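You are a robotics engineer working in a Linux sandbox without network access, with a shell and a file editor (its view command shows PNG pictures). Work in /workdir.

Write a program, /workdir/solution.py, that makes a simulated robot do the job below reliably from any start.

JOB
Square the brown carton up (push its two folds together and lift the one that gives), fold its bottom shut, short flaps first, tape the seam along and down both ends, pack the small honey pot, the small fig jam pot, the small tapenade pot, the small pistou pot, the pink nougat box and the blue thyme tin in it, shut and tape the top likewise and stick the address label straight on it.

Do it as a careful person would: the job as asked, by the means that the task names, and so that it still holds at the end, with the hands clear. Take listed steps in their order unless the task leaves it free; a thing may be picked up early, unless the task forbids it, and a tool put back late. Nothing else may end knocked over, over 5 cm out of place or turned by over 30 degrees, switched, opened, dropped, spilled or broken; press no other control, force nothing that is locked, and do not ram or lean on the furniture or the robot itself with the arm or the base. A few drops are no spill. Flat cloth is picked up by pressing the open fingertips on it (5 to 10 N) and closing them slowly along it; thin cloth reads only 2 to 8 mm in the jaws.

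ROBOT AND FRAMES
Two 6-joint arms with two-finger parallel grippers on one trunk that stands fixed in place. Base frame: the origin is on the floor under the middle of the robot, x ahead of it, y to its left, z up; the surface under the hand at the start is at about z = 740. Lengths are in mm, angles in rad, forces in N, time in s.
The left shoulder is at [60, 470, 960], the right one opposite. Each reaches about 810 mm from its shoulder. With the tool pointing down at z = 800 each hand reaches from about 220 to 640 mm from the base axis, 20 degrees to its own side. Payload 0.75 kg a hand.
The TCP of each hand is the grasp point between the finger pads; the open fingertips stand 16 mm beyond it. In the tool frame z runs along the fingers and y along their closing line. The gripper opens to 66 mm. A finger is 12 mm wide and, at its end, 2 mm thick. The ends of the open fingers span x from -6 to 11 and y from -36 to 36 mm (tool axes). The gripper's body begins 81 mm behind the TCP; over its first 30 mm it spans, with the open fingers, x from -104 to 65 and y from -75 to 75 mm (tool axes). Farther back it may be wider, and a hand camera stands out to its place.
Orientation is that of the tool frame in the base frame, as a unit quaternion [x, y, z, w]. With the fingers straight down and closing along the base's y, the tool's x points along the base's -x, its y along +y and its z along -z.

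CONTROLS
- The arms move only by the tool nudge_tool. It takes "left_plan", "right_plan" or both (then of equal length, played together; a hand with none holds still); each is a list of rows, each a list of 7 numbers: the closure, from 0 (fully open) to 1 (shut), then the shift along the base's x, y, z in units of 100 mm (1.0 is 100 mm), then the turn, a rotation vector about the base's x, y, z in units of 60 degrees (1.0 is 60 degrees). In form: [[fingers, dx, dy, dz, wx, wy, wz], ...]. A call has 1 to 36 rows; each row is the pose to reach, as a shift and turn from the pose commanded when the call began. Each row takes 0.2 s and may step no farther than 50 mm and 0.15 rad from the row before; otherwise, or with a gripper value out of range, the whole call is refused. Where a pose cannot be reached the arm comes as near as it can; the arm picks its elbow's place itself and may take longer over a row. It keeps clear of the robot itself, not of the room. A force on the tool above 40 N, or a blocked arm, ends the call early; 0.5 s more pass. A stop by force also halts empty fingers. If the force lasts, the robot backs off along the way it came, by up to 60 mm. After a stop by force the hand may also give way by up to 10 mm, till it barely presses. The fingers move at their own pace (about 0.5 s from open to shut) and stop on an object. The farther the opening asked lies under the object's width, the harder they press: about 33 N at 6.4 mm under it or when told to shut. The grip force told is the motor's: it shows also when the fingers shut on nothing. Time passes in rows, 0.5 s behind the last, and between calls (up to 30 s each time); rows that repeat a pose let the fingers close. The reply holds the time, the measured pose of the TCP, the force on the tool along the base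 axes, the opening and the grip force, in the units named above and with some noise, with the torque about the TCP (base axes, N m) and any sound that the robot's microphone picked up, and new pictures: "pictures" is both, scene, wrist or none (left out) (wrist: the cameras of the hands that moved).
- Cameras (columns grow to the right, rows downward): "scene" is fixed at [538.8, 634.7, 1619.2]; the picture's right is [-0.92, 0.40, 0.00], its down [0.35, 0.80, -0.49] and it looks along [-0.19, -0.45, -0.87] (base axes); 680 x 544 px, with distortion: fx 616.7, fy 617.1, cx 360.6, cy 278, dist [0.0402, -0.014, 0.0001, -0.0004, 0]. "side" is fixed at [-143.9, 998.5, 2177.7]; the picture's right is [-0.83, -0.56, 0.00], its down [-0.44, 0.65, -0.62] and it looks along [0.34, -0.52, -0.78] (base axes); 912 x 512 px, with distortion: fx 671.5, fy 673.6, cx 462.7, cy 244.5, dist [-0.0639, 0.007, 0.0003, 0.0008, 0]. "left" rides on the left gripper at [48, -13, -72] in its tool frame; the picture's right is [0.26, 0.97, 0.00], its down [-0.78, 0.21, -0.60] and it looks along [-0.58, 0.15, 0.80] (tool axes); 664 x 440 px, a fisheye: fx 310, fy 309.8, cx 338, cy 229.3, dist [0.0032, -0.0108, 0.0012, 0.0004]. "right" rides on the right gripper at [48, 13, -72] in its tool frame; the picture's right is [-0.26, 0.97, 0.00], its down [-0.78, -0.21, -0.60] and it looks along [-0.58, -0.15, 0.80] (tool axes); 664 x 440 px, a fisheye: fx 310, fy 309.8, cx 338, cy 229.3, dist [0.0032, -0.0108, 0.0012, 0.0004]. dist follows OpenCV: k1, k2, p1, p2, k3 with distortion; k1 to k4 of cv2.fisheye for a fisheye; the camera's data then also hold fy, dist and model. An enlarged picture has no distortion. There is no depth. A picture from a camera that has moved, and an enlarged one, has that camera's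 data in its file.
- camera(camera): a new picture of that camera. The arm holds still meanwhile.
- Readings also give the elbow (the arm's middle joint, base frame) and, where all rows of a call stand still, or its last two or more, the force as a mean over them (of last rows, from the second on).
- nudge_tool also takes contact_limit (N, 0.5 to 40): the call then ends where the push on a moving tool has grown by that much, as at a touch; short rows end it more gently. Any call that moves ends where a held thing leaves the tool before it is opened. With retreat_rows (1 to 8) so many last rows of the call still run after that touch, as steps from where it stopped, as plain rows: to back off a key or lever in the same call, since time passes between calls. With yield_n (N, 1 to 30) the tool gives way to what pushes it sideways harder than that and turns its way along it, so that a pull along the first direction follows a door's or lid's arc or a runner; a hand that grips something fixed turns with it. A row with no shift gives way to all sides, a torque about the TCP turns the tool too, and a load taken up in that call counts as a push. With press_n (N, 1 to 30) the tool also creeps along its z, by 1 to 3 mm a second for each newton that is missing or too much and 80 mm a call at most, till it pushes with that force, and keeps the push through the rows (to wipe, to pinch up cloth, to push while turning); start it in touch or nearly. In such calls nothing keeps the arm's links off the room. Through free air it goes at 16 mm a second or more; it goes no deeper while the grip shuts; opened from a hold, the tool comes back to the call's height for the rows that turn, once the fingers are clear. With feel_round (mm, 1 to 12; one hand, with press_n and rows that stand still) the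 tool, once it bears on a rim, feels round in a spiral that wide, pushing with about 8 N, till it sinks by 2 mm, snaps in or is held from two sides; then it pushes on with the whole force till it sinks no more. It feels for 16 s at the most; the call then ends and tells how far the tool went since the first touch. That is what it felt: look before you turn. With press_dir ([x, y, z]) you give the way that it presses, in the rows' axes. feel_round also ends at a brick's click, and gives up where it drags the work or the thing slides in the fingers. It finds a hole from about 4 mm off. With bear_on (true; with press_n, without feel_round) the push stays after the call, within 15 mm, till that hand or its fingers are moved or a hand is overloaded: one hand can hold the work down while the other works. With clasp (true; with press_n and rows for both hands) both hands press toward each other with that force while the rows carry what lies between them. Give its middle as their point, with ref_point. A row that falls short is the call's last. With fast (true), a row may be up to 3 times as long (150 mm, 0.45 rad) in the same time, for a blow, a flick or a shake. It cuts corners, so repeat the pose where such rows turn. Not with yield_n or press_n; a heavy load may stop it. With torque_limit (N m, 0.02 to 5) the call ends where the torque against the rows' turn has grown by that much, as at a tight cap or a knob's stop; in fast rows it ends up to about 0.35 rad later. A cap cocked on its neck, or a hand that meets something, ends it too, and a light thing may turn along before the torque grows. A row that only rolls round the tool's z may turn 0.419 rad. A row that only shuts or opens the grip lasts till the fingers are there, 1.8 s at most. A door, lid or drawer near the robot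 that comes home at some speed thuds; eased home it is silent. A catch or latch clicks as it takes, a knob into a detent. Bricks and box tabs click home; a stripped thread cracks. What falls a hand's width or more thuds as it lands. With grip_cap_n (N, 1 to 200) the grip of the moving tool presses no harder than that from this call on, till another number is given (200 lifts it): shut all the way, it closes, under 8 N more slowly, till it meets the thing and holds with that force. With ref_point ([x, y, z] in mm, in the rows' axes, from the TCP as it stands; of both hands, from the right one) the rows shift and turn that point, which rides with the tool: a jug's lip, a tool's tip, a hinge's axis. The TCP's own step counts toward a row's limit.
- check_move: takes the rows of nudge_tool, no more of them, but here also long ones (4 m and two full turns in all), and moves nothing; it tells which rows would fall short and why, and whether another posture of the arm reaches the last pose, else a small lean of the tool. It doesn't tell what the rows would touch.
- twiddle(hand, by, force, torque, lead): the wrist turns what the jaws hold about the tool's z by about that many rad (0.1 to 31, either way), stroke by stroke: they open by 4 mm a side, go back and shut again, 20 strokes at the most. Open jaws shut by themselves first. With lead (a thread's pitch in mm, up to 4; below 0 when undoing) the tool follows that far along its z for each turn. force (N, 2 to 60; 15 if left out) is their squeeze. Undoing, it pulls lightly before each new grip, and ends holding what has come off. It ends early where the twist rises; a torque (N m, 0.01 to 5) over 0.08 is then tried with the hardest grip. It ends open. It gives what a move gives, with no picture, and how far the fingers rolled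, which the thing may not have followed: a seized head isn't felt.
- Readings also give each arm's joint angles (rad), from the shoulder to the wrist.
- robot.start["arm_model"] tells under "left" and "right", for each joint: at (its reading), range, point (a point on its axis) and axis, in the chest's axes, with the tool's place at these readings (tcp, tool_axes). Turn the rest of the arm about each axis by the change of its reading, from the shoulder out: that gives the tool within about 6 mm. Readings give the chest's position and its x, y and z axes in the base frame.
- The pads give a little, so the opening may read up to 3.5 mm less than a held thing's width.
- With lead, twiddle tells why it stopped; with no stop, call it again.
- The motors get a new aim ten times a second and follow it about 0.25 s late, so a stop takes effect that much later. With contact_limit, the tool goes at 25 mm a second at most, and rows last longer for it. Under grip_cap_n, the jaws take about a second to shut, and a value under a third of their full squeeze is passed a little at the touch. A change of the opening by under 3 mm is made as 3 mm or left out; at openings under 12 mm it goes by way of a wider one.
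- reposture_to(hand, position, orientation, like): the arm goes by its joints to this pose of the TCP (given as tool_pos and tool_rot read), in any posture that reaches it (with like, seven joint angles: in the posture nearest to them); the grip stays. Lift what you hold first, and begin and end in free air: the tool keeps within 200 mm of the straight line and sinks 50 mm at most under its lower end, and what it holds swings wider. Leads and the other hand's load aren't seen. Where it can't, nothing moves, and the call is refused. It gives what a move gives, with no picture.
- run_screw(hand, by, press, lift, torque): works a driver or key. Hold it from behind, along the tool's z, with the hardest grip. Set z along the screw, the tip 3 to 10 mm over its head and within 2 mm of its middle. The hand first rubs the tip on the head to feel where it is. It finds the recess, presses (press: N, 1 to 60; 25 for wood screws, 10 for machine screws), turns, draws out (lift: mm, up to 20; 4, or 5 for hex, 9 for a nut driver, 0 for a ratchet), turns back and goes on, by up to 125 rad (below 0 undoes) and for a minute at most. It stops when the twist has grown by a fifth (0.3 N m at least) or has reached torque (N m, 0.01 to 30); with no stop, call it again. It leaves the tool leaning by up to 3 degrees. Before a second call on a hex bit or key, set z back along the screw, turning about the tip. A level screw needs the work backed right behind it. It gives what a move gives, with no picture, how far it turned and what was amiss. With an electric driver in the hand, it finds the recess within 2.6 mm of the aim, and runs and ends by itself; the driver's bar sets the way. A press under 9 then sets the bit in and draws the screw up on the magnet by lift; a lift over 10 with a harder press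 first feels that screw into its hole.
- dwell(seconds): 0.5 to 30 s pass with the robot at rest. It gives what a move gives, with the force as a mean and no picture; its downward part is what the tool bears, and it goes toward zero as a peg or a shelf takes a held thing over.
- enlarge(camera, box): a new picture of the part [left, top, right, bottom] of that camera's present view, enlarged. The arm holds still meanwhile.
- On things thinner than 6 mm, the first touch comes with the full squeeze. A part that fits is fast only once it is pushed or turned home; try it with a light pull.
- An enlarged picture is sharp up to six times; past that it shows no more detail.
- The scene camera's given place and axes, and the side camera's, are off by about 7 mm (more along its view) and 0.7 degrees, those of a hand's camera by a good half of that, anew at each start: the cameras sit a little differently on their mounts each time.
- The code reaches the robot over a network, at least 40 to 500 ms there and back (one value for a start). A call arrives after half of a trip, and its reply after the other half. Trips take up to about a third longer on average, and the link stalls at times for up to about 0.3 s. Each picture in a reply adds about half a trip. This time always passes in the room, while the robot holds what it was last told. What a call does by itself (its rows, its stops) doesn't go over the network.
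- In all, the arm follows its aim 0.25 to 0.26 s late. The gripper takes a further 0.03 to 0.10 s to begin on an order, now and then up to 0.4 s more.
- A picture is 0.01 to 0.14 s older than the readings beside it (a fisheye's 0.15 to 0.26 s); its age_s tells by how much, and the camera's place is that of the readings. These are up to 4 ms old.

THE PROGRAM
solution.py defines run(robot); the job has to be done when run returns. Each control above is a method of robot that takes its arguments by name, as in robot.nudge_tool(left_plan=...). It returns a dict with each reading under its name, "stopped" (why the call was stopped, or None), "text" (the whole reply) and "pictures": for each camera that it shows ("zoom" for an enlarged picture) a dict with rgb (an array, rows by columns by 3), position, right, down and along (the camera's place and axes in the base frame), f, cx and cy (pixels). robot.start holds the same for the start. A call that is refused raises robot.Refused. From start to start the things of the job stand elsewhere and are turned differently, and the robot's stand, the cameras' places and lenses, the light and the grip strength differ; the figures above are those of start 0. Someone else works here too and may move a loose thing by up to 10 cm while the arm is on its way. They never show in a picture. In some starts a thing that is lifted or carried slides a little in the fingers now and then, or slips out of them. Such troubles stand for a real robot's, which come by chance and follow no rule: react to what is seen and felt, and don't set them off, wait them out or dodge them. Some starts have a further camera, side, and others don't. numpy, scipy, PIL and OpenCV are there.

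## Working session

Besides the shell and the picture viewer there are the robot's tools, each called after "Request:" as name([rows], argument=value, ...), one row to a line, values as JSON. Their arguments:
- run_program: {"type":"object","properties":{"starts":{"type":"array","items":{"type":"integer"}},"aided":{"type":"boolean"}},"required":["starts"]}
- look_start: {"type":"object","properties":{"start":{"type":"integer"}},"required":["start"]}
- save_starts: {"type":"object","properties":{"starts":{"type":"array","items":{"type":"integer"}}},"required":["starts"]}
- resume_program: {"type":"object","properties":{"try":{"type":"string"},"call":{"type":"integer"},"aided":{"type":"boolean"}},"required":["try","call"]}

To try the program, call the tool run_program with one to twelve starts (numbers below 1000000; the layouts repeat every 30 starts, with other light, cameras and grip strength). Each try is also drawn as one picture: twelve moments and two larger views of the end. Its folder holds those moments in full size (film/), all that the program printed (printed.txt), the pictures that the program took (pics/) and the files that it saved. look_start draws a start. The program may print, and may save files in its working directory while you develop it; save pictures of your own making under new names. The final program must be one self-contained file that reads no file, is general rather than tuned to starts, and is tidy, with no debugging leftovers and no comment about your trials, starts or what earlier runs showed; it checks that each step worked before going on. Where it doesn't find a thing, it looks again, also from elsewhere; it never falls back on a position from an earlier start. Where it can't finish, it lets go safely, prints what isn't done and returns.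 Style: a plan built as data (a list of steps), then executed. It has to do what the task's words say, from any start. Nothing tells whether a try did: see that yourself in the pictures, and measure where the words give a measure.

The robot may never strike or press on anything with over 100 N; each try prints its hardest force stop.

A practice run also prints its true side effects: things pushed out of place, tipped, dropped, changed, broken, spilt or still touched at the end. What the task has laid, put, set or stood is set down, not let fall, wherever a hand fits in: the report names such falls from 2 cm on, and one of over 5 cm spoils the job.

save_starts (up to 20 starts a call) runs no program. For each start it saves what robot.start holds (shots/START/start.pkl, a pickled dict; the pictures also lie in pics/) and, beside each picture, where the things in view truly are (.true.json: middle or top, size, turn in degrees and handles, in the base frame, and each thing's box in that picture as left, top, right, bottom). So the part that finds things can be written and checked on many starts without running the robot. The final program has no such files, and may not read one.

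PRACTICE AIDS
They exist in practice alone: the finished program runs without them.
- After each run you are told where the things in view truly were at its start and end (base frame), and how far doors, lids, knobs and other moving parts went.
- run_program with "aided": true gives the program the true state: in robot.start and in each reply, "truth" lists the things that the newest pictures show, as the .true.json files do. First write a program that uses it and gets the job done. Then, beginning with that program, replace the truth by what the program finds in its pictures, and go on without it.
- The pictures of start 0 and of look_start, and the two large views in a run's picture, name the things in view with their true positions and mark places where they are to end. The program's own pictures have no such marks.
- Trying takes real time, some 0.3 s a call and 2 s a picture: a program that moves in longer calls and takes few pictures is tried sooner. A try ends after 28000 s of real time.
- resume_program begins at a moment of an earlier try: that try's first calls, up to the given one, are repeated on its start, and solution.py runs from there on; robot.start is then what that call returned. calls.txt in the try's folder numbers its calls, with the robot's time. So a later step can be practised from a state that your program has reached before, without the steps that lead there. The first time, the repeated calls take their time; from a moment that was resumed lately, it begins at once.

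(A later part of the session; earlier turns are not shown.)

```bash
cd /workdir; cat lib/e_view.py
```

```text
# ---------------------------------------------------------------- the carton in a picture

def card_edges(carton):
    """Points on the rims of both faces of every piece of card: the piece's number, and place, along and outward in its own axes."""
    pieces, parts = [], []
    for k, (_, _, (x, y, z)) in enumerate(carton.boxes()):
        for face in (-z, z):
            parts.append(polygon([(-x, -y, face), (x, -y, face), (x, y, face), (-x, y, face)], 11))
            parts[-1][2, :, 2] = np.sign(face)
            pieces += [k] * parts[-1].shape[1]
    return np.array(pieces), np.concatenate(parts, 1)


def placed(boxes, pieces, edges):
    """Such edges in the base frame."""
    middles, axes = (np.array([b[k] for b in boxes])[pieces] for k in (0, 1))
    out = np.einsum('nij,knj->kni', axes, edges)
    out[0] += middles
    return out


def outline(view, boxes, pieces, edges):
    """Which of the edges show as a piece's contour, the ways outward from them, and which of them have no card behind them."""
    eye, (points, along, corner) = view.camera[0], placed(boxes, pieces, edges)
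    out = unit(np.cross(points - eye, along))
    out *= np.sign((out * corner).sum(1))[:, None]
    own = placed(boxes, pieces, edges[[0, 2]] * [[[1, 1, 1]], [[0, 0, 1]]])[1]
    contour = ((out * own).sum(1) > 0) & ((out * (corner - own)).sum(1) > 0)
    behind = np.min([cast(eye, unit(points + d * out - eye), boxes) for d in (1, 5)], 0) - norm(points - eye)
    seen = contour & (behind > 25)
    return seen, np.stack([points, along, out])[:, seen], np.isinf(behind[seen])


def card_colour(view, boxes):
    """A likeness for card in this picture's light, taken from where the boxes are expected."""
    uv = view.project(np.vstack([box_skin((middle, axes, .8 * half)) for middle, axes, half in boxes]))
    rgb = sample(view.rgb, uv)
    hue, saturation, _ = hsv(np.vstack([rgb[brown(rgb) * sample(view.free, uv) > .9], [190, 150, 100]]))
    usual, palest = np.median(hue), np.percentile(saturation, 20)

    def like(rgb):
        hue, saturation, value = hsv(rgb)
        return ramp(hue - usual, -7, -3.5) * ramp(hue - usual, 26, 14) * ramp(saturation / palest, .5, .75) * ramp(value, 15, 30)

    return like


def fit_carton(view, carton, like, reaches):
    """Move the carton and its open flaps until its contours lie on those in the picture. Gives it and the share that does."""
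    pieces, edges = card_edges(carton)
    loose, shares = [name for name in FLAPS if carton.flaps[name] != 90], []
    slack = 4 if carton.lower == 0 and carton.axes[2, 2] < .5 else 1

    def make(x):
        return carton.but(carton.middle[:2] + x[:2], rot(Z, x[2]) @ carton.axes, x[3], **dict(zip(loose, x[4:])))

    def measure(x, reach):
        seen, shown, outer = outline(view, make(x).boxes(), pieces, edges)
        shares.append(Match(view, shown[:, outer], like, reach).share)
        use = outer | (reach < 9)
        match, use = Match(view, shown[:, use], like, reach), np.flatnonzero(seen)[use]
        return lambda x: match.misfit(placed(make(x).boxes(), pieces[use], edges[:1, use])[0])

    x = vec(0, 0, 0, carton.skew, *[carton.flaps[name] for name in loose])
    x = refine(x, vec(20, 20, 8, slack, *[2] * len(loose)), measure, reaches, x * [1, 1, 1, slack > 1, *[1] * len(loose)])
    return make(x), shares[-1]


def flap_angle(view, carton, like, name):
    """A flap's angle: the given one, unless its contour is missing there and clear at another."""
    pieces, edges = card_edges(carton)
    own = (pieces == 4 + 2 * FLAPS.index(name)) & (edges[0, :, 1] > -FLAP / 2)

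    def fit(angle):
        match = Match(view, outline(view, carton.but(**{name: angle}).boxes(), pieces[own], edges[:, own])[1], like, 3)
        return match.hits / max(match.count, 8), angle

    share, angle = fit(carton.flaps[name])
    if angle == 90 or share > .25:
        return angle
    return max([(.6, angle)] + [fit(a) for a in np.arange(-20, 85, 1.5)])[1]


def place_carton(view, carton):
    """The carton as the picture shows it, starting from how it is expected; None if it is not seen clearly."""
    reaches, like = (22, 16, 11, 8, 6, 4, 3, 3), card_colour(view, carton.boxes())
    best, share = fit_carton(view, carton, like, reaches)
    if share < .74:
        _, edges, outer = outline(view, carton.boxes(), *card_edges(carton))
        edges = edges[:, outer]
        edges[0, :, :2] -= carton.middle[:2]
        place = search(view, edges, like, vec(*carton.middle[:2], 0), (110, 110, 24), 14)
        other, other_share = fit_carton(view, carton.but(place, rot(Z, place[2]) @ carton.axes), like, reaches)
        best = other if other_share > share + .1 else best
    best, share = fit_carton(view, best.but(**{name: flap_angle(view, best, like, name) for name in FLAPS}), like, reaches[3:])
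    return best if share > .74 else None


# ---------------------------------------------------------------- the flat carton and the tape gun in a picture

def fit_edges(view, edges, like, place, span, width):
    """A thing's place near the given one, from its edges as a function of the place; None if too few of them are found."""
    def measure(x, reach):
        own = edges(x)
        matches.append(Match(view, moved(own, x), like, reach))
        return lambda x: matches[-1].misfit(moved(own, x)[0])

    matches = []
    found = refine(search(view, edges(place), like, place, span, width), vec(15, 15, 8), measure, (16, 12, 8, 6, 4, 3, 3))
    return found if matches[-1].share > .62 and matches[-1].count > 25 else None


def place_flat(view, place):
    return fit_edges(view, lambda _: FLAT_EDGES, card_colour(view, flat_boxes(place)), place, (110, 110, 30), 14)


def contour(eye, corners):
    """The edge points of a convex body's outline as seen from an eye."""
    middle = corners.mean(0)
    seen = (corners - eye) @ aim(middle - eye, X + Y)
    hull = corners[cv2.convexHull(np.float32(1000 * seen[:, :2] / seen[:, 2:]), returnPoints=False)[:, 0]]
    parts = []
    for a, b in zip(hull, np.roll(hull, -1, 0)):
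        count = round(norm(b - a) / 5)
        for p in a + np.outer((np.arange(count) + .5) / max(count, 1), b - a):
            out = unit(np.cross(p - eye, b - a))
            parts.append([p, unit(b - a), out * np.sign(out @ (p - middle))])
    return np.stack(parts, 1)


def red(rgb):
    hue, saturation, value = hsv(rgb)
    return ramp(abs(hue + 2), 22, 14) * ramp(saturation, .08, .2) * ramp(value, 25, 45)


GUN_RED = [np.array([(x, 33 + y * a, GUN_LEVEL + z * b) for x in (-292, -165.7) for y, z in ((11, 12), (8.6, 17.9), (2.8, 20.3))
                     for a in (-1, 1) for b in (-1, 1)]), RING * 37.8 + vec(-105.7, 60, GUN_LEVEL + 26.8)]


def place_gun(view, place, span):
    """The gun's place, from its red handle and hub."""
    def edges(place):
        origin, axes = frame(place, 0)
        return np.concatenate([contour((view.camera[0] - origin) @ axes, part) for part in GUN_RED], 1)

    return fit_edges(view, edges, red, place, span, 7)


# ---------------------------------------------------------------- labels, and the goods by their labels

def colours(rgb):
    """Red against green, yellow against blue and, counting less, brightness; a change of light only shifts these."""
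    return np.log(rgb + 12) @ np.float32([[1, .5, .2], [-1, .5, .2], [0, -1, .2]])


def label_fits(view, place, level, span, half, ground, contrast, pixel, step):
    """Search a level plane for a white rectangle on a ground whose colour differs from it by this contrast.
    Gives the best separate fits as (correlation, place)."""
    size = norm(vec(*half)) + 18
    r, n = int(size / pixel), int(span[0] / pixel)
    x, y = np.meshgrid(*[np.arange(-n - r, n + r + 1) * pixel] * 2)
    uv = view.project(np.stack([x + place[0], y + place[1], 0 * x + level], -1))
    blur = pixel * view.focus[0] / norm(view.camera[0] - vec(*place[:2], level)) / 3
    rgb = cv2.morphologyEx(sample(cv2.GaussianBlur(view.rgb, (0, 0), blur), uv), cv2.MORPH_CLOSE, np.ones((int(2.3 / pixel + .5) * 2 + 1,) * 2))
    free, image = sample(view.free, uv), colours(rgb)
    layers = [free * layer for layer in (1, image @ np.float32(unit(contrast)), (image ** 2).sum(-1), *np.moveaxis(image, -1, 0))]
    x, y = (a[n:n + 2 * r + 1, n:n + 2 * r + 1] for a in (x, y))
    turns, scores = place[2] + np.arange(-span[2], span[2] + .1, step), []
    for turn in turns:
        u, v = x * cos(turn) + y * sin(turn), y * cos(turn) - x * sin(turn)
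        label = np.float32(ramp(np.maximum(abs(u) - half[0], abs(v) - half[1]), pixel, -pixel))
        mask = np.maximum(label, np.float32(ramp(ground(u, v), 0, -2 * pixel)))
        area, total, squares, *sums = (cv2.matchTemplate(layer, mask, cv2.TM_CCORR) + 1e-3 for layer in layers)
        inner, inner_total = (cv2.matchTemplate(layer, label, cv2.TM_CCORR) for layer in layers[:2])
        spread = np.maximum(squares - sum(s * s for s in sums) / area, 0) + mask.sum() * .02 ** 2
        scores.append((total * inner / area - inner_total) * np.sqrt(abs(area) / mask.sum() / spread / np.maximum(inner - inner ** 2 / area, 1)))
    best, turn = np.max(scores, 0), turns[np.argmax(scores, 0)]
    peaks = np.argwhere(best == cv2.dilate(best, np.ones((r, r))))
    return sorted(((best[j, i], (place[0] + (i - n) * pixel, place[1] + (j - n) * pixel, turn[j, i])) for j, i in peaks), reverse=True)


def find_labels(view, place, level, span, half, ground, contrast, count):
    """The likeliest places of such a label, searched coarsely and then finely."""
    pixel = np.sqrt(norm(vec(*half))) / 2.4
    return [label_fits(view, rough, level, (2 * pixel, 2 * pixel, 9), half, ground, contrast, pixel / 3.5, 1.5)[0]
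            for _, rough in label_fits(view, place, level, span, half, ground, contrast, pixel, 9)[:count]]


LID_CONTRAST = {'honey pot': (9, 138, -29), 'fig jam pot': (49, -32, -38), 'tapenade pot': (7, 3, -73), 'pistou pot': (-49, 25, -40),
                'nougat box': (18, 4, -6), 'thyme tin': (-31, -47, -13)}
LID_LABEL = {'nougat box': (14, 18), 'thyme tin': (12.5, 20)}


def place_good(view, name, place, span, foot):
    """The place of one of the goods that stands at this height; a pot has no heading."""
    size, half = GOODS[name], LID_LABEL.get(name, (18.5, 10.5))
    x, y = size[:2] / 2
    rim = np.stack([RING * 23.7, RING]) if size is POT else polygon([(-x, -y, 0), (x, -y, 0), (x, y, 0), (-x, y, 0)], 5)[[0, 2]]

    def top(u, v):
        return np.hypot(u, v) - 23 if size is POT else np.maximum(abs(u) - x, abs(v) - y) + 1

    def judge(score, found):
        """The correlation, marked down unless a rim lies round the label, and label and top have their colours."""
        origin, axes = frame(found, foot + size[2])
        uv = [view.project(origin + p @ axes.T) for p in (rim[0] - 3.5 * rim[1], rim[0] + 3.5 * rim[1], RING * [half[0] - 4, half[1] - 3, 0])]
        inside, outside, label = (colours(sample(view.rgb, p)) for p in uv)
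        label = np.median(label, 0)
        contrast = np.median(inside[abs(rim[1][:, int(size is POT)]) > .6], 0) - label + 1e-6
        return score * (ramp(np.percentile(norm(inside - outside), 35), .03, .15) * ramp(unit(contrast) @ unit(LID_CONTRAST[name]), .78, .88)
                        * ramp(abs(label[0] - .07), .33, .21) * ramp(abs(label[1] - .2), .45, .3) * ramp(sample(view.free, uv[0]).mean(), .5, .8))

    fits = find_labels(view, vec(*place[:2], 0), foot + size[2], (span, span, 90), half, top, LID_CONTRAST[name], 1 + span // 40)
    score, found = max((judge(*fit), fit[1]) for fit in fits)
    return vec(*found) * [1, 1, size is not POT] if score > (.5 if span > 50 else .35) else None


def place_label(view, place, span, level=LABEL_TOP):
    """The address label's place: on its dark feeder or, at another level, on the carton."""
    def feeder(u, v):
        return np.maximum(abs(u - 28) - 59, abs(v) - 60) - 2

    def card(u, v):
        return np.maximum(abs(u) - LABEL_HALF[0] - 16, abs(v) - LABEL_HALF[1] - 10)

    ground, contrast = (feeder, (0, -.2, -1)) if level == LABEL_TOP else (card, (.4, 1, -.6))
    for score, found in sorted(find_labels(view, place, level, span, LABEL_HALF, ground, contrast, 3), reverse=True):
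        points, _, out = moved(polygon([(x * LABEL_HALF[0], y * LABEL_HALF[1], level) for x, y in ((-1, -1), (1, -1), (1, 1), (-1, 1))]), found)
        uv = view.project(points - 4 * out), view.project(points + 4 * out)
        edge = (sample(view.rgb, uv[0]) - sample(view.rgb, uv[1]))[:, 2] > 10
        if score > .45 and (edge * sample(view.free, uv[1])).mean() > .62:
            return vec(*found)
    return None


# ---------------------------------------------------------------- the tape

def roller_aside(view, carton, x, z, expected):
    """How far the gun's roller, z above the carton, lies beside the seam, by its black rim; as expected if that is not seen."""
    arc = np.array([(-12.3 * cos(a), -25, RIM + 2 + ROLLER + z + 12.3 * sin(a)) for a in range(-32, 65, 8)])
    grid = np.stack(np.meshgrid(x + np.arange(-14, 14.1, .7), np.arange(-25, 25.1, .7), 0), -1).reshape(-1, 1, 3)
    light = np.log(view.rgb[..., 0] + 12)
    inner, rim, outer = (sample(light, view.project(carton.middle + (grid + arc + y * Y) @ carton.axes.T)) for y in (3.5, 0, -4))
    score = np.clip(np.minimum(inner, outer) - rim, -.2, .8).mean(1)
    return grid[score.argmax(), 0, 1] if score.max() > .25 else expected


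def is_taped(view, carton, part):
    """True if both edges of a strip of tape are seen all along the seam, or well down the near or the far wall; else None."""
    if part == 'seam':
        line, facing = [vec(x, 0, RIM + 2) for x in range(-80, 81, 10)], Z
    else:
        facing = X if part == 'far' else -X
        line = [(LONG + CARD) * facing + (RIM - z) * Z for z in range(8, 37, 4)]
    if unit(view.camera[0] - carton.at(*line[0])) @ carton.axes @ facing < .12:
        return None
    uv = view.project(carton.middle + (np.array(line)[:, None] + np.outer(np.arange(-47, 48), Y)) @ carton.axes.T)
    image, free = cv2.blur(colours(sample(view.rgb, uv))[..., :2], (5, 1)), sample(view.free, uv)
    step = (image[:, 8:] - image[:, :-8]) * (free[:, 8:] * free[:, :-8])[..., None]
    edges = np.sqrt(np.maximum(-(step[:, :-48] * step[:, 48:]).sum(-1), 0))
    strip = cv2.dilate(edges, np.ones((1, 9)))[:, np.minimum(edges, .15).sum(0).argmax()]
    return True if (strip < .045).sum() <= (part == 'seam') else None
```

```bash
cd /workdir; cat lib/f_eyes.py lib/h_plan.py lib/i_run.py
```

```text
# ---------------------------------------------------------------- finding things

def flat_edges():
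    """The outline of the flat carton's upper layer, with the slots between its flaps."""
    half = [(42, 105.4), (42, 102.3), (138.5, 102.3), (138.5, -82.2), (48, -82.2), (48, -88.3), (142.3, -88.3),
            (142.3, -292.7), (45.5, -292.7), (45.5, -295.5)]
    return polygon([(x, y, TABLE + np.interp(y, (-85, 105), (13.5, 7))) for x, y in [(-x, y) for x, y in half] + half[::-1]], 8)


def finger_edges():
    """The two edges that the hand's camera sees of each open finger, in the tool's frame."""
    t = np.linspace(.12, 1, 14)[:, None]
    lines = (vec(4.96, 29.98, 12), vec(-4.14, 32.35, -14), -X - Y), (vec(11.6, 31.16, 12), vec(17.14, 41.55, -14), X + Y)
    return np.concatenate([np.stack([a + (b - a) * t, unit(b - a) + 0 * t, out + 0 * t]) * [1, s, 1] for a, b, out in lines for s in (-1, 1)], 1)


FLAT_EDGES, FINGER_EDGES = flat_edges(), finger_edges()
ARM_SPREAD = vec(1, 1, 1, 2, 2, 4, 4, 4, 4, .4, .4, .4, .4, .4, .4, .2, .2, .2)


def fit_camera(view, camera, edges, like, spread):
    """Shift and turn a camera until the edges lie on those in its picture. Gives the change and the match."""
    view, found = copy.copy(view), []

    def nudged(x):
        return camera[0] + x[:3], expm(np.radians(x[3:])) @ camera[1]

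    def measure(x, reach):
        view.camera = nudged(x)
        found.append(Match(view, edges, like, reach))
        return lambda x: found[-1].misfit(edges[0], nudged(x))

    x = refine(np.zeros(6), spread, measure, (25, 18, 12, 8, 5, 3, 3))
    return x, found[-1]


def camera_mount(views):
    """How a hand's camera is off its given place, from where it sees the open fingers."""
    view = copy.copy(views[0])
    view.rgb, view.free = np.mean([v.rgb for v in views], 0), np.ones_like(view.free)
    return fit_camera(view, view.mount, FINGER_EDGES, dark, vec(2.6, 2.6, 2.6, .15, .15, .15))[0]


def find_flat(view, place, span):
    """The flat carton's rough place, and its outline in this picture."""
    place = search(view, FLAT_EDGES, brown, place, span, 14)
    return place, fit_camera(view, view.camera, moved(FLAT_EDGES, place), brown, vec(20, 20, 20, 4, 4, 4))[1]


def calibration(matches, mounts, place):
    """The errors of both arms and the flat carton's place that explain all views of it, and each view's misfit."""
    def misfits(x):
        points, errors = moved(FLAT_EDGES, x[36:])[0], dict(zip(HANDS, (x[:18], x[18:36])))
        return [m.misfit(points, m.view.pose(errors[m.view.arm.name])) for m in matches]

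    x = np.r_[np.zeros(12), mounts['left'], np.zeros(12), mounts['right'], place]
    x = refine(x, np.r_[ARM_SPREAD, ARM_SPREAD, 50, 50, 20], lambda *_: lambda x: np.concatenate(misfits(x)), (200, 60, 20, 6, 3, 3))
    return dict(zip(HANDS, (x[:18], x[18:36]))), x[36:], np.array([np.median(abs(r)) for r in misfits(x)])


# Views of the flat carton that tell the joints' errors apart: azimuth, elevation, distance, roll, wrist posture.
CALIBRATION_VIEWS = [(140, 55, 260, 150, 0), (200, 35, 390, 90, 0), (110, 40, 340, 120, 0), (120, 45, 390, 15, 0),
                     (130, 35, 410, -105, 1), (90, 40, 390, 165, 1), (80, 35, 400, -75, 1)]


class Eyes(Rig):
    """Takes the hands' cameras to where they see things, and keeps what is known of these."""

    def __init__(self, robot):
        super().__init__(robot)
        self.flat = self.carton = self.gun = self.label = None
        self.goods, self.packed, self.guesses = {}, {}, []

    def viewpoint(self, hand, point, azimuth, elevation, distance, roll, pitch=24):
        """The pose from which a hand's camera looks at a point; the azimuth runs from ahead round the hand's own side."""
        s = SIDE[hand]
        away = vec(cos(elevation) * cos(azimuth), s * cos(elevation) * sin(azimuth), sin(elevation))
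        R = aim(-away, Z) @ rot(Z, roll * s) @ rot(Y, pitch)
        return point + away * distance - R @ vec(48, 0, -72), R, 0

    def view(self, hand):
        self.call('dwell', seconds=.5)
        return View(self.arms[hand], self.arms[OTHER[hand]], self.call('camera', camera=hand)['pictures'][hand])

    def look(self, hand, point, azimuth, elevation, distance):
        """A view of a point from about this direction, from a place that is easy to get to."""
        arm, options = self.arms[hand], []
        for a, e, roll in product((0, -20, 20, -45, 45), (0, -12, 12, -24), range(0, 360, 30)):
            pose = self.viewpoint(hand, point, azimuth + a, elevation + e, distance, roll, 18)
            try:
                postures = arm.joints(*pose[:2])
            except Trouble:
                continue
            options += [(abs(a) / 30 + abs(e) / 12 + abs(sin(roll)) / 2 + norm(q - arm.q) / 2, wrist, q, pose) for wrist, q in enumerate(postures)
                        if (q > LIMITS[:, 0] + .15).all() and (q < LIMITS[:, 1] - .15).all() and abs(q[4]) > .3 and .75 < q[2] < 2.6]
        boxes = self.obstacles(hand)
        for _, wrist, q, pose in sorted(options, key=lambda o: o[0]):
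            if arm.room(q[None], boxes, 66).min() > 28:
                self.travel(hand, pose, wrist=wrist)
                return self.view(hand)
        raise Trouble(f'the {hand} hand has no place to look from')

    def find(self, what, measure, hand, point, azimuth, elevation, distance):
        """Look from one direction after another till measure makes something of a view."""
        for turn, rise, farther in ((0, 0, 1), (-55, -10, 1.1), (50, -15, 1.1), (0, 15, 1.4), (-80, -25, 1.4)):
            try:
                found = measure(self.look(hand, point, azimuth + turn, min(elevation + rise, 88), distance * farther))
            except Trouble:
                continue
            if found is not None:
                return found
        raise Trouble(f'{what} is not to be seen')

    def calibrate(self):
        """Find the flat carton and use it as the target that shows how the arms' readings are off."""
        self.things['unknown'] = [box((150, -1000, TABLE), (1100, 1000, TABLE + 90))]
        place, span = vec(420, 95, 5), (110, 110, 30)
        place, _ = find_flat(self.view('right'), place, span)
        matches, mounts = [], {}
        for hand in HANDS[::-1]:
            views = []
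            for *where, wrist in CALIBRATION_VIEWS:
                origin, axes = frame(place)
                try:
                    self.travel(hand, self.viewpoint(hand, origin - 95 * axes[:, 1], *where), wrist=wrist)
                except Trouble:
                    continue
                views.append(self.view(hand))
                match = find_flat(views[-1], place, (110, 110, 30))[1]
                if match.share > .45:
                    matches.append(match)
            if sum(m.view.arm.name == hand for m in matches) < 4:
                raise Trouble(f'the {hand} camera did not see the flat carton')
            mounts[hand] = camera_mount(views)
            self.travel(hand, self.viewpoint(hand, vec(450, 380 * SIDE[hand], 770), 180, 75, 300, 180))
        errors, self.flat, misfits = calibration(matches, mounts, place)
        if np.sort(misfits)[-2] > 1.6:
            raise Trouble('the views of the flat carton disagree')
        for hand, arm in self.arms.items():
            arm.errors = errors[hand]
            arm.goal = arm.pose()
        self.things['carton'] = flat_boxes(self.flat)

    def survey(self):
        """Find the label on its feeder, the tape gun, and the goods on their board."""
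        self.label = self.find('the label', lambda view: place_label(view, vec(500, -290, 0), (130, 110, 35)), 'right', vec(500, -285, LABEL_TOP), 180, 70, 420)
        self.things['feeder'] = feeder_boxes(self.label)
        self.see_gun(self.label + vec(80, -190, 0), (110, 80, 35), 380)
        for name in GOODS:
            if name not in self.goods:
                self.see_good(name, np.mean([*self.goods.values()], 0) if self.goods else vec(430, 410, 0), 420)
        middle, size, turn = cv2.minAreaRect(np.float32([place[:2] for place in self.goods.values()]))
        half = vec(*size) / 2 + 45
        self.things['board'] = [box((*-half, 0), (*half, BOARD - TABLE), *frame((*middle, turn)))]
        del self.things['unknown']

    def expect(self, carton):
        self.carton, self.things['carton'] = carton, carton.boxes()
        return carton

    def see_flat(self):
        origin, axes = frame(self.flat)
        self.flat = self.find('the flat carton', lambda view: place_flat(view, self.flat), 'right', origin - 95 * axes[:, 1], 150, 58, 330)
        self.things['carton'] = flat_boxes(self.flat)
        return self.flat

    def see_carton(self, hand):
        point = vec(*self.carton.middle[:2], (TABLE + max(b[0][2] for b in self.carton.boxes()) + 55) / 2)

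        def measure(view):
            return next(filter(None, (place_carton(view, guess) for guess in [self.carton, *self.guesses])), None)

        self.expect(self.find('the carton', measure, hand, point, 125, 50, 420))
        self.guesses = []
        return self.carton

    def see_gun(self, place, span, distance):
        origin, axes = frame(place, GUN_LEVEL)
        self.gun = self.find('the tape gun', lambda view: place_gun(view, place, span), 'right', origin + axes @ vec(-160, 40, 0), 150, 65, distance)
        self.things['gun'] = gun_boxes(self.gun)

    def see_good(self, name, place, distance):
        """Find one of the goods near a place, and note where the others are that are not packed yet."""
        def hidden(view, other):
            return sample(view.free, view.project(25 * RING + vec(*self.goods[other][:2], BOARD + GOODS[other][2]))).min() < .5

        def measure(view):
            known = [other for other in self.goods if other != name]
            seen = {other: place_good(view, other, self.goods.get(other, place), 120 if other in known else 200, BOARD)
                    for other in GOODS if other not in self.packed and not (other in known and hidden(view, other))}
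            for other, found in seen.items():
                if found is not None:
                    self.goods[other], self.things[other] = found, [good_box(other, found)]
            return seen[name]

        return self.find(f'the {name}', measure, 'left', vec(*place[:2], BOARD + 30), 170, 70, distance)

# ---------------------------------------------------------------- the plan

def both(*row):
    return {'left': row, 'right': row}


PLAN = [
    ('find the flat carton', 'calibrate', {}),
    ('find the goods, the tape gun and the label', 'survey', {}),
    ('slide the flat carton clear', 'slide_flat', {}),
    ('square the carton up', 'square', {}),
    ('stand it on its top', 'tip', dict(place=vec(410, 30), axes=rot(Z, 90), contact=(0, -40, 0))),
    ('fold the short bottom flaps', 'fold_short', dict(most=128, tilts=both(45, 45, 38, 16), lean=both(0, 0, 0, 0), aside=both(0, 0, 0, 0))),
    ('turn the seam away from the robot', 'swing', dict(place=vec(402, -48))),
    ('fold the long bottom flaps', 'fold_long', dict(tilt=75, most=82, eye=1)),
    ('take the tape gun', 'take_gun', {}),
    ('tape the bottom', 'tape', dict(weight=25, lead=4, pitch=38)),
    ('put the tape gun back', 'put_gun', {}),
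    ('turn to the top', 'other_end', {}),
    ('lay the carton on its end wall', 'tip', dict(place=vec(390, 0), axes=rot(Y, 90), contact=(-40, 0, -15))),
    ('stand it on its bottom', 'tip', dict(place=vec(392, 28), axes=EYE3, contact=(-45, 0, 30))),
    ('push it toward the goods', 'shove', dict(hand='right', place=vec(398, 75), slope=30)),
    ('pack the honey pot', 'pack', dict(name='honey pot', spot=(65, -31), grips=[(342, 21, -8)])),
    ('pack the fig jam pot', 'pack', dict(name='fig jam pot', spot=(65, 31), grips=[(30, 24, 4)])),
    ('pack the tapenade pot', 'pack', dict(name='tapenade pot', spot=(7, -33), grips=[(150, -18, 12)])),
    ('pack the pistou pot', 'pack', dict(name='pistou pot', spot=(7, 33), grips=[(210, -18, -12)])),
    ('pack the nougat box', 'pack', dict(name='nougat box', spot=(-62, -27), grips=[(180, 9, 12), (0, -30, -10)])),
    ('pack the thyme tin', 'pack', dict(name='thyme tin', spot=(-62, 27), grips=[(180, 9, -12), (0, -30, 10)])),
    ('fold the short top flaps', 'fold_short', dict(most=112, tilts={'left': (0, -3, 0, 6), 'right': (35, 37, 36, 32)},
                                                    lean={'left': (20, 10, 3, 3), 'right': (20, 15, 7, 7)},
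                                                    aside={'left': (15, -8, -4, -4), 'right': (-20, -10, -7, -7)})),
    ('push the carton toward the tape gun', 'shove', dict(hand='left', place=vec(400, -28), slope=13)),
    ('fold the long top flaps', 'fold_long', dict(tilt=60, most=61, eye=-1)),
    ('take the tape gun', 'take_gun', {}),
    ('tape the top', 'tape', dict(weight=20, lead=10, pitch=42)),
    ('put the tape gun back', 'put_gun', {}),
    ('stick the label on', 'stick_label', {}),
    ('take the hands away', 'park', dict(hands=HANDS)),
]


def run(robot):
    job = Job(robot)
    for k, step in enumerate(PLAN):
        if not job.attempt(*step):
            job.give_up()
            print('Not done:', '; '.join(title for title, _, _ in PLAN[k:]))
            return
    print('The carton is packed, taped and labelled.')
```

```bash
cd /workdir; sed -n 1,300p lib/g_job.py
```

```text
# ---------------------------------------------------------------- the work

SQUARED_Y = -14  # where the carton stands once it is squared
GUN_ROLL = [(0, 0, 0), (8, 3, 0), (16, 6, 0), (30, 10, -3), (45, 15, -6), (60, 22, -10), (70, 30, -14)]  # from lying to held
LANDING, TOP_END = 91, 93  # how far from the seam's middle the roller comes down on it and leaves it
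LEG_START, LEG_END, LEG_PRESS = 25, 53, 5.6  # the roller's way on an end wall, below its height on the seam, and its push
LABEL_ASIDE = 38  # from the seam to the label's middle


class Job(Eyes):
    """The steps of the job. Each looks before it acts, and checks what it has done."""

    level = 0  # how much higher than expected the right hand has felt the flat carton
    holding = False  # whether the left hand lies on the carton's flaps
    labelled = False  # whether the label has been brought to the carton
    nod = slid = 0  # how far the tape gun has turned and slid in the grip
    veer = 0  # how far its roller has been seen to veer aside on the far end

    def attempt(self, title, method, args):
        """Do a step. If it fails, take the hands back, look at the carton again and try anew. Tells whether it worked."""
        for again in range(4):
            try:
                if again:
                    self.recover()
                getattr(self, method)(**args)
                return True
            except Trouble as trouble:
                print(f'Could not {title}: {trouble}.')
        return False

    def recover(self):
        free = ['right'] if self.holding else HANDS
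        for h in free:
            self.withdraw(h)
        if self.carton and not self.holding:
            self.see_carton('left')

    def give_up(self):
        """Put the tape gun down if it is held, and take the hands away."""
        acts = [(self.put_gun, ())] * (self.arms['right'].load is not None) + [(self.withdraw, (h,)) for h in HANDS] + [(self.park, (HANDS,))]
        for act, args in acts:
            try:
                act(*args)
            except Trouble as trouble:
                print(f'While letting go: {trouble}.')

    def park(self, hands):
        for h in hands:
            self.travel(h, tip_at(vec(340, 340 * SIDE[h], 980), DOWN, 0))

    def pinch_flap(self, hand, pose):
        """Slide the half-open fingers over a flap's edge and shut them on it."""
        self.go(**{hand: (*pose[:2], .5)}, step=16)
        self.go(**{hand: (*pose[:2], 1)}, hold=2)
        if not 1 < self.arms[hand].gap < 6:
            raise Trouble(f'the {hand} hand missed the flap')

    # ------------------------------------------------------------ squaring

    def squaring(self, place, along, angle, press=0, bend=0, off=(0, 0), up=(0, 0)):
        """Both hands at the folds of the carton, which lay flat at this place and is open by an angle. The right one presses
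        toward the wall's foot and bends the creases; the left one holds against it and slides the carton toward the table's middle."""
        origin, axes = frame(place)
        slide = (SQUARED_Y - place[1]) * np.interp(angle, (20, 60), (0, 1))
        force = press * vec(0, cos(angle), -sin(angle)) + bend * vec(0, sin(angle), cos(angle))
        against = force[1] - .4 * force[2] * np.interp(angle, (15, 25, 60, 70, 86), (0, 1, 1, 0, -.5))
        left = vec(along, LONG + CARD * sin(angle) + off[0] + slide, 2.5 + up[0])
        right = vec(along, slide - LONG - 2 * WIDE * cos(angle) - off[1], CARD - .4 + 2 * WIDE * sin(angle) + up[1] + self.level)
        tilts = np.interp(angle, (30, 60, 84), (17, 22, 28)), np.interp(angle, (10, 45, 87, 112), (14, 35, 40, 32))
        return {'left': tip_at(origin + axes @ left, axes @ rot(X, -tilts[0]) @ aim(-Z, -Y), 1, (9, 0, 16), axes @ (-max(against, 0) * Y)),
                'right': tip_at(origin + axes @ right, axes @ rot(X, tilts[1]) @ DOWN, 0, (0, -33, 16), axes @ force)}

    def squaring_ease(self, place, along):
        way = [self.squaring(place, along, 2, off=(7, 7))] + [self.squaring(place, along, a) for a in (12, 20, 32, 50, 86)]
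        rim = box_skin(flat_boxes(place)[0], 15)
        room = min(box_distance(rim, b).min() for b in self.obstacles(but=('table', 'carton')))
        return sum(self.ease(h, [w[h] for w in way], ['carton']) for h in HANDS) - max(0, .4 - room / 40) ** 2

    def slide_flat(self):
        """Slide the flat carton, by two fingertips on it, to where the hands get at both its folds."""
        options = [(vec(x, y, 0), along) for x in (360, 380, 400) for y in range(50, 160, 10) for along in (0, -25)]
        goal, self.along = max(options, key=lambda o: self.squaring_ease(*o) - abs(o[0] - (405, 90, 0)).sum() / 5000 + o[1] / 5000)
        for _ in range(4):
            place = self.see_flat()
            if (abs(place - goal) < (10, 6, 2.5)).all():
                return

            def tips(t, up=0, force=0):
                out = {}
                for h, y in (('left', 20), ('right', -220)):
                    a, b, p = (origin + axes @ vec(0, y, 12 + up) for origin, axes in map(frame, (place, goal, place + t * (goal - place))))
                    out[h] = tip_at(p, rot(X, -8 * SIDE[h]) @ DOWN, 1, force=force * (.4 * (t > 0) * (b - a) / max(norm(b - a), 5) - Z))
                return out

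            for h in HANDS:
                self.travel(h, tips(0, 70)[h], tips(1)[h])
            self.go(**tips(0), step=15)
            self.go(**tips(0, 0, 9))
            self.level = np.clip(self.lag('right')[2], -2.5, 2.5)
            self.go(**{h: [tips(t, 0, 9)[h] for t in (.02, .25, .5, .75, 1)] for h in HANDS}, step=8)
            self.go(**{h: [tips(1)[h], tips(1, 70)[h]] for h in HANDS}, step=15)
            self.flat, self.things['carton'] = goal, flat_boxes(goal)
        raise Trouble('the flat carton does not slide into place')

    def square(self):
        """Push the two folds together, lift the right one, and bend the walls on past square so that they stay."""
        def hands(*state, **more):
            return self.squaring(self.flat, self.along, *state, **more)

        def opening(*angles):
            way = [hands(a, np.interp(a, (60, 86, 95, 102, 112, 125), (16, 25, 25, 15, 8, 3)), .089 * min(a, 62) + cos(a)) for a in angles]
            return {h: [w[h] for w in way] for h in HANDS}

        def in_folds():
            return sum(norm(self.lag(h)[1:]) for h in HANDS) < 10

        for h in HANDS:
            self.travel(h, hands(2, off=(7, 7), up=(60, 60))[h], *opening(12, 50, 86, 135)[h])
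        self.go(**hands(2, off=(7, 7), up=(6, 5)), step=12)
        self.settle(*HANDS)
        self.go(**hands(2, off=(7, 7)), step=3)
        self.go(**hands(2), step=3)
        self.go(**hands(2, 16), hold=1)
        caught = in_folds()
        if caught:
            self.go(**opening(7), step=3, hold=1)
            self.go(**opening(12, 20, 30), step=6)
        if not in_folds():
            back = [hands(a) for a in (30, 20, 10) if caught] + [hands(4), hands(4, off=(8, 8)), hands(4, off=(8, 8), up=(60, 60))]
            self.go(**{h: [w[h] for w in back] for h in HANDS}, step=10)
            self.slide_flat()
            self.level += 1 if caught else -1.5
            raise Trouble('the flat carton does not open')
        self.go(**opening(45, 60, 72, 86), step=8)
        self.go(left=hands(86, off=(14, 0), up=(3, 0))['left'], right=opening(94)['right'], step=5)
        self.go(left=[hands(86, off=(y, 0), up=(z, 0))['left'] for y, z in ((18, 45), (95, 150), (190, 230))])
        self.go(right=opening(102, 112, 125, 135.5)['right'], step=8)
        self.call('dwell', seconds=7)
        self.go(right=[hands(a, 0, bend, up=(0, up))['right'] for a, bend, up in ((130, 3, 1), (115, 1, 1), (100, 0, 2), (90, 0, 3), (78, 0, 4))], step=6)
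        self.go(right=hands(76, off=(0, 20), up=(0, 50))['right'], step=12)
        self.expect(Carton((self.flat[0], SQUARED_Y), rot(Z, self.flat[2]) @ LYING))
        if abs(self.see_carton('left').skew) > 18:
            raise Trouble('the carton does not stay square')

    # ------------------------------------------------------------ moving the carton

    def tip(self, place, axes, contact):
        """Clasp the carton by its sides, lift it a little, tip it by a quarter turn and set it down at a place."""
        start = self.carton
        if start.axes[:, 2] @ axes[:, 2] > .7:
            return
        across = np.round(start.axes.T @ Y * .7)
        half, before = abs(across @ vec(LONG, WIDE, 0)) + 1.5, start.axes @ across
        yaw = wrap(heading(axes @ across) - heading(before))
        turn = np.degrees(logm(rot(Z, -yaw) @ axes @ start.axes.T) @ before)
        down = -Z * np.sign(start.axes[2, 2] + axes[2, 2])

        def hands(t, up=0, out=0, force=0):
            carton = start.but(start.middle[:2] + t * (place - start.middle[:2]), rot(Z, yaw * t) @ rot(before, turn * t) @ start.axes)
            p, side, eye = carton.at(*contact) + up * Z, carton.axes @ across, carton.axes @ down
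            lean = 11 * eye[2]
            return {'left': tip_at(p + (half + out) * side, aim(-cos(lean) * side - sin(lean) * eye, eye), 0, force=-force * side),
                    'right': tip_at(p - (half + out) * side, aim(cos(11) * side - sin(11) * Z, -Z), 1, force=force * side)}

        way = [hands(0, 0, 0, 10)] + [hands(t, 15, 0, 10) for t in np.linspace(0, 1, 10)] + [hands(1, 0, 0, 10)]
        for h in HANDS:
            self.travel(h, hands(0, 15, 25)[h], *[w[h] for w in way])
        self.go(**hands(0, 0, 3), step=10)
        self.guesses = [start.but(place, axes)]
        self.go(**way[0])
        self.go(**way[1], step=12)
        self.go(**{h: [w[h] for w in way[2:]] for h in HANDS}, step=12, turn=5)
        self.go(**hands(1))
        self.go(**hands(1, 15, 25), step=10)
        self.expect(self.guesses.pop())
        self.see_carton('left')

    def other_end(self):
        """From here on, work on the end that is still open."""
        self.expect(Carton(self.carton.middle, self.carton.axes @ rot(Y, 180), lower=90))

    def swing(self, place):
        """Take the carton by a long flap and turn it till its seam runs away from the robot."""
        start = self.carton

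        def hand(t, back=0, grip=1, up=0):
            carton = start.but(start.middle[:2] + t * (place - start.middle[:2]), rot(Z, (1 - t) * heading(start.axes[:, 0])))
            crease, axes = carton.flap('left')
            R = carton.axes @ rot(Y, 15 - 37 * t) @ DOWN
            return tip_at(crease + 66 * axes[:, 1] - back * R[:, 2] + up * Z, R, grip)

        self.park(['right'])
        self.travel('left', hand(0, 55, .5), hand(.5), hand(1))
        self.pinch_flap('left', hand(0))
        self.go(left=[hand(t, up=2) for t in np.linspace(0, 1, 6)] + [hand(1)], step=12, turn=4)
        self.go(left=hand(1, 0, .6), hold=2)
        self.go(left=[hand(1, 42, .6), (hand(1, 42)[0] + vec(-20, 50, 10), None)])
        self.expect(start.but(place, EYE3))
        self.see_carton('left')

    def push(self, hand, wall, place, slope):
        """Push the upright carton by a wall to a place, with the tips of an open hand that slopes down toward it."""
        start = self.carton

        def at(t, out=0, up=0, force=0):
            carton = start.but(start.middle[:2] + t * (place - start.middle[:2]), rot(Z, heading(start.axes[:, 0]) * max(0, 1 - 2 * t)))
            middle, axes, _ = carton.wall(wall)
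            away = axes[:, 2]
            return tip_at(middle + (CARD / 2 + out) * away + (24 + up) * Z, aim(-cos(slope) * away - sin(slope) * Z, -Z), 0, (-2, 0, 16), -force * away)

        self.travel(hand, at(0, 25, 25), at(0), at(1))
        self.go(**{hand: [at(0, 5)] + [at(t, force=2) for t in (.25, .5, 1)]}, step=8)
        self.go(**{hand: at(1, 25, 25)})
        self.expect(start.but(place, EYE3))
        self.see_carton(hand)

    def shove(self, hand, place, slope):
        """Push the carton sideways to a place, and then away from the robot if it has come too near."""
        self.park([OTHER[hand]])
        self.push(hand, hand, place, slope)
        if self.carton.middle[0] < place[0] - 9:
            self.push(hand, 'near', vec(place[0], self.carton.middle[1]), 62)
        if norm(self.carton.middle[:2] - place) > 20:
            raise Trouble('the carton does not slide into place')

    # ------------------------------------------------------------ the flaps

    def fold_short(self, most, tilts, lean, aside):
        """Push both short flaps in at once, on past level, so that they stay well bent. The left hand takes the far one.
        Tilts, lean and aside give, over the flaps' angle, how each hand stands to get there."""
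        carton = self.carton

        def hand(h, angle, off=3, up=65):
            name = 'far' if h == 'left' else 'near'
            crease, axes = carton.flap(name, angle)
            out, side = carton.wall(name)[1][:, 2], carton.axes[:, 1] * SIDE[h]
            tilt, over, along = (np.interp(angle, (0, 45, 80, most), row[h]) for row in (tilts, lean, aside))
            back = cos(tilt) * (cos(over) * Z + sin(over) * side) + sin(tilt) * out
            return tip_at(crease + up * axes[:, 1] + off * axes[:, 2] + along * side, aim(-back, -out), 1, (9 if angle < tilt + 45 else 4, 0, 16))

        def both(angles, *more):
            return {h: [hand(h, a, *more) for a in angles] for h in HANDS}

        for h in HANDS:
            self.travel(h, hand(h, 0, 16, 105 if tilts[h][0] < 20 else 80), *both((0, 60, most))[h])
        self.go(**both([0], 14), step=10)
        self.go(**both(np.linspace(0, most, 10)), step=8, hold=1)
        rest = .58 * (most - 9)
        self.go(**both(np.linspace(most, rest - 12, 6)), step=10)
        self.go(**both([rest - 20], 25, 85))
        self.expect(carton.but(far=rest, near=rest, skew=0))
        seen = self.see_carton('left')
        if min(seen.flaps['far'], seen.flaps['near']) < 35:
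            raise Trouble('the short flaps do not stay bent')

    def holder(self, x, y, z, force=0, along=0, grip=0):
        """The left hand lying low across the carton's end, its fingertips at this place above the creases."""
        axes = self.carton.axes
        return tip_at(self.carton.at(x, y, RIM + z), axes @ aim(-sin(60) * Y - cos(60) * Z, Z), grip, (0, 0, 16), axes @ vec(along, 0, -force))

    def fold_long(self, tilt, most, eye):
        """Hold the short flaps down, fold each long flap over them by its end, and leave the left hand lying on both."""
        carton = self.carton

        def presser(z):
            R = carton.axes @ rot(X, max(0, z - 50) * .3) @ aim(-Z, Y)
            return tip_at(carton.at(0, -20 - max(0, z - 65) / 2, RIM + z), R, 0)

        def pinch(h, angle, back=0, grip=1):
            crease, axes = carton.flap(h, angle)
            R = carton.axes @ rot(X, angle * SIDE[h]) @ aim(sin(tilt) * X - cos(tilt) * Z, eye * Z)
            return tip_at(crease + 70 * axes[:, 1] - 78 * carton.axes[:, 0] - back * R[:, 2], R, grip)

        def fold(h):
            first = carton.flaps[h]
            self.travel(h, pinch(h, first, 65, .5), *[pinch(h, a) for a in (first, 40, most)])
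            self.pinch_flap(h, pinch(h, first))
            self.go(**{h: [pinch(h, a) for a in np.linspace(first, most, 6)[1:]]}, step=10)

        def on_flap(angle, off=3):
            return self.holder(15, WIDE + 2 - 60 * sin(angle) + off * cos(angle), 60 * cos(angle) + off * sin(angle))

        rest, short_free = carton.flaps['left'], carton.flaps['right'] < 20
        if short_free:
            self.travel('right', presser(120), presser(0))
            self.go(right=[presser(90), presser(65)])
            self.go(right=presser(-10), step=10)
            self.expect(carton.but(far=96, near=96))
            fold('left')
            rest = max(rest, .58 * (most - 9))
            self.go(left=[pinch('left', most - 15), pinch('left', rest)], step=10)
            self.go(left=pinch('left', rest, 0, .6), hold=2)
            self.go(left=pinch('left', rest, 65, .6))
            self.expect(self.carton.but(left=rest))
        self.travel('left', on_flap(rest, 50), on_flap(90))
        self.go(left=[on_flap(rest, 8)] + [on_flap(a) for a in np.linspace(rest, 90, 5)] + [self.holder(15, 37, 3, 6)], step=10)
        self.expect(self.carton.but(left=89))
        if short_free:
            self.go(right=[presser(5), presser(65), presser(90), presser(120)])
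```

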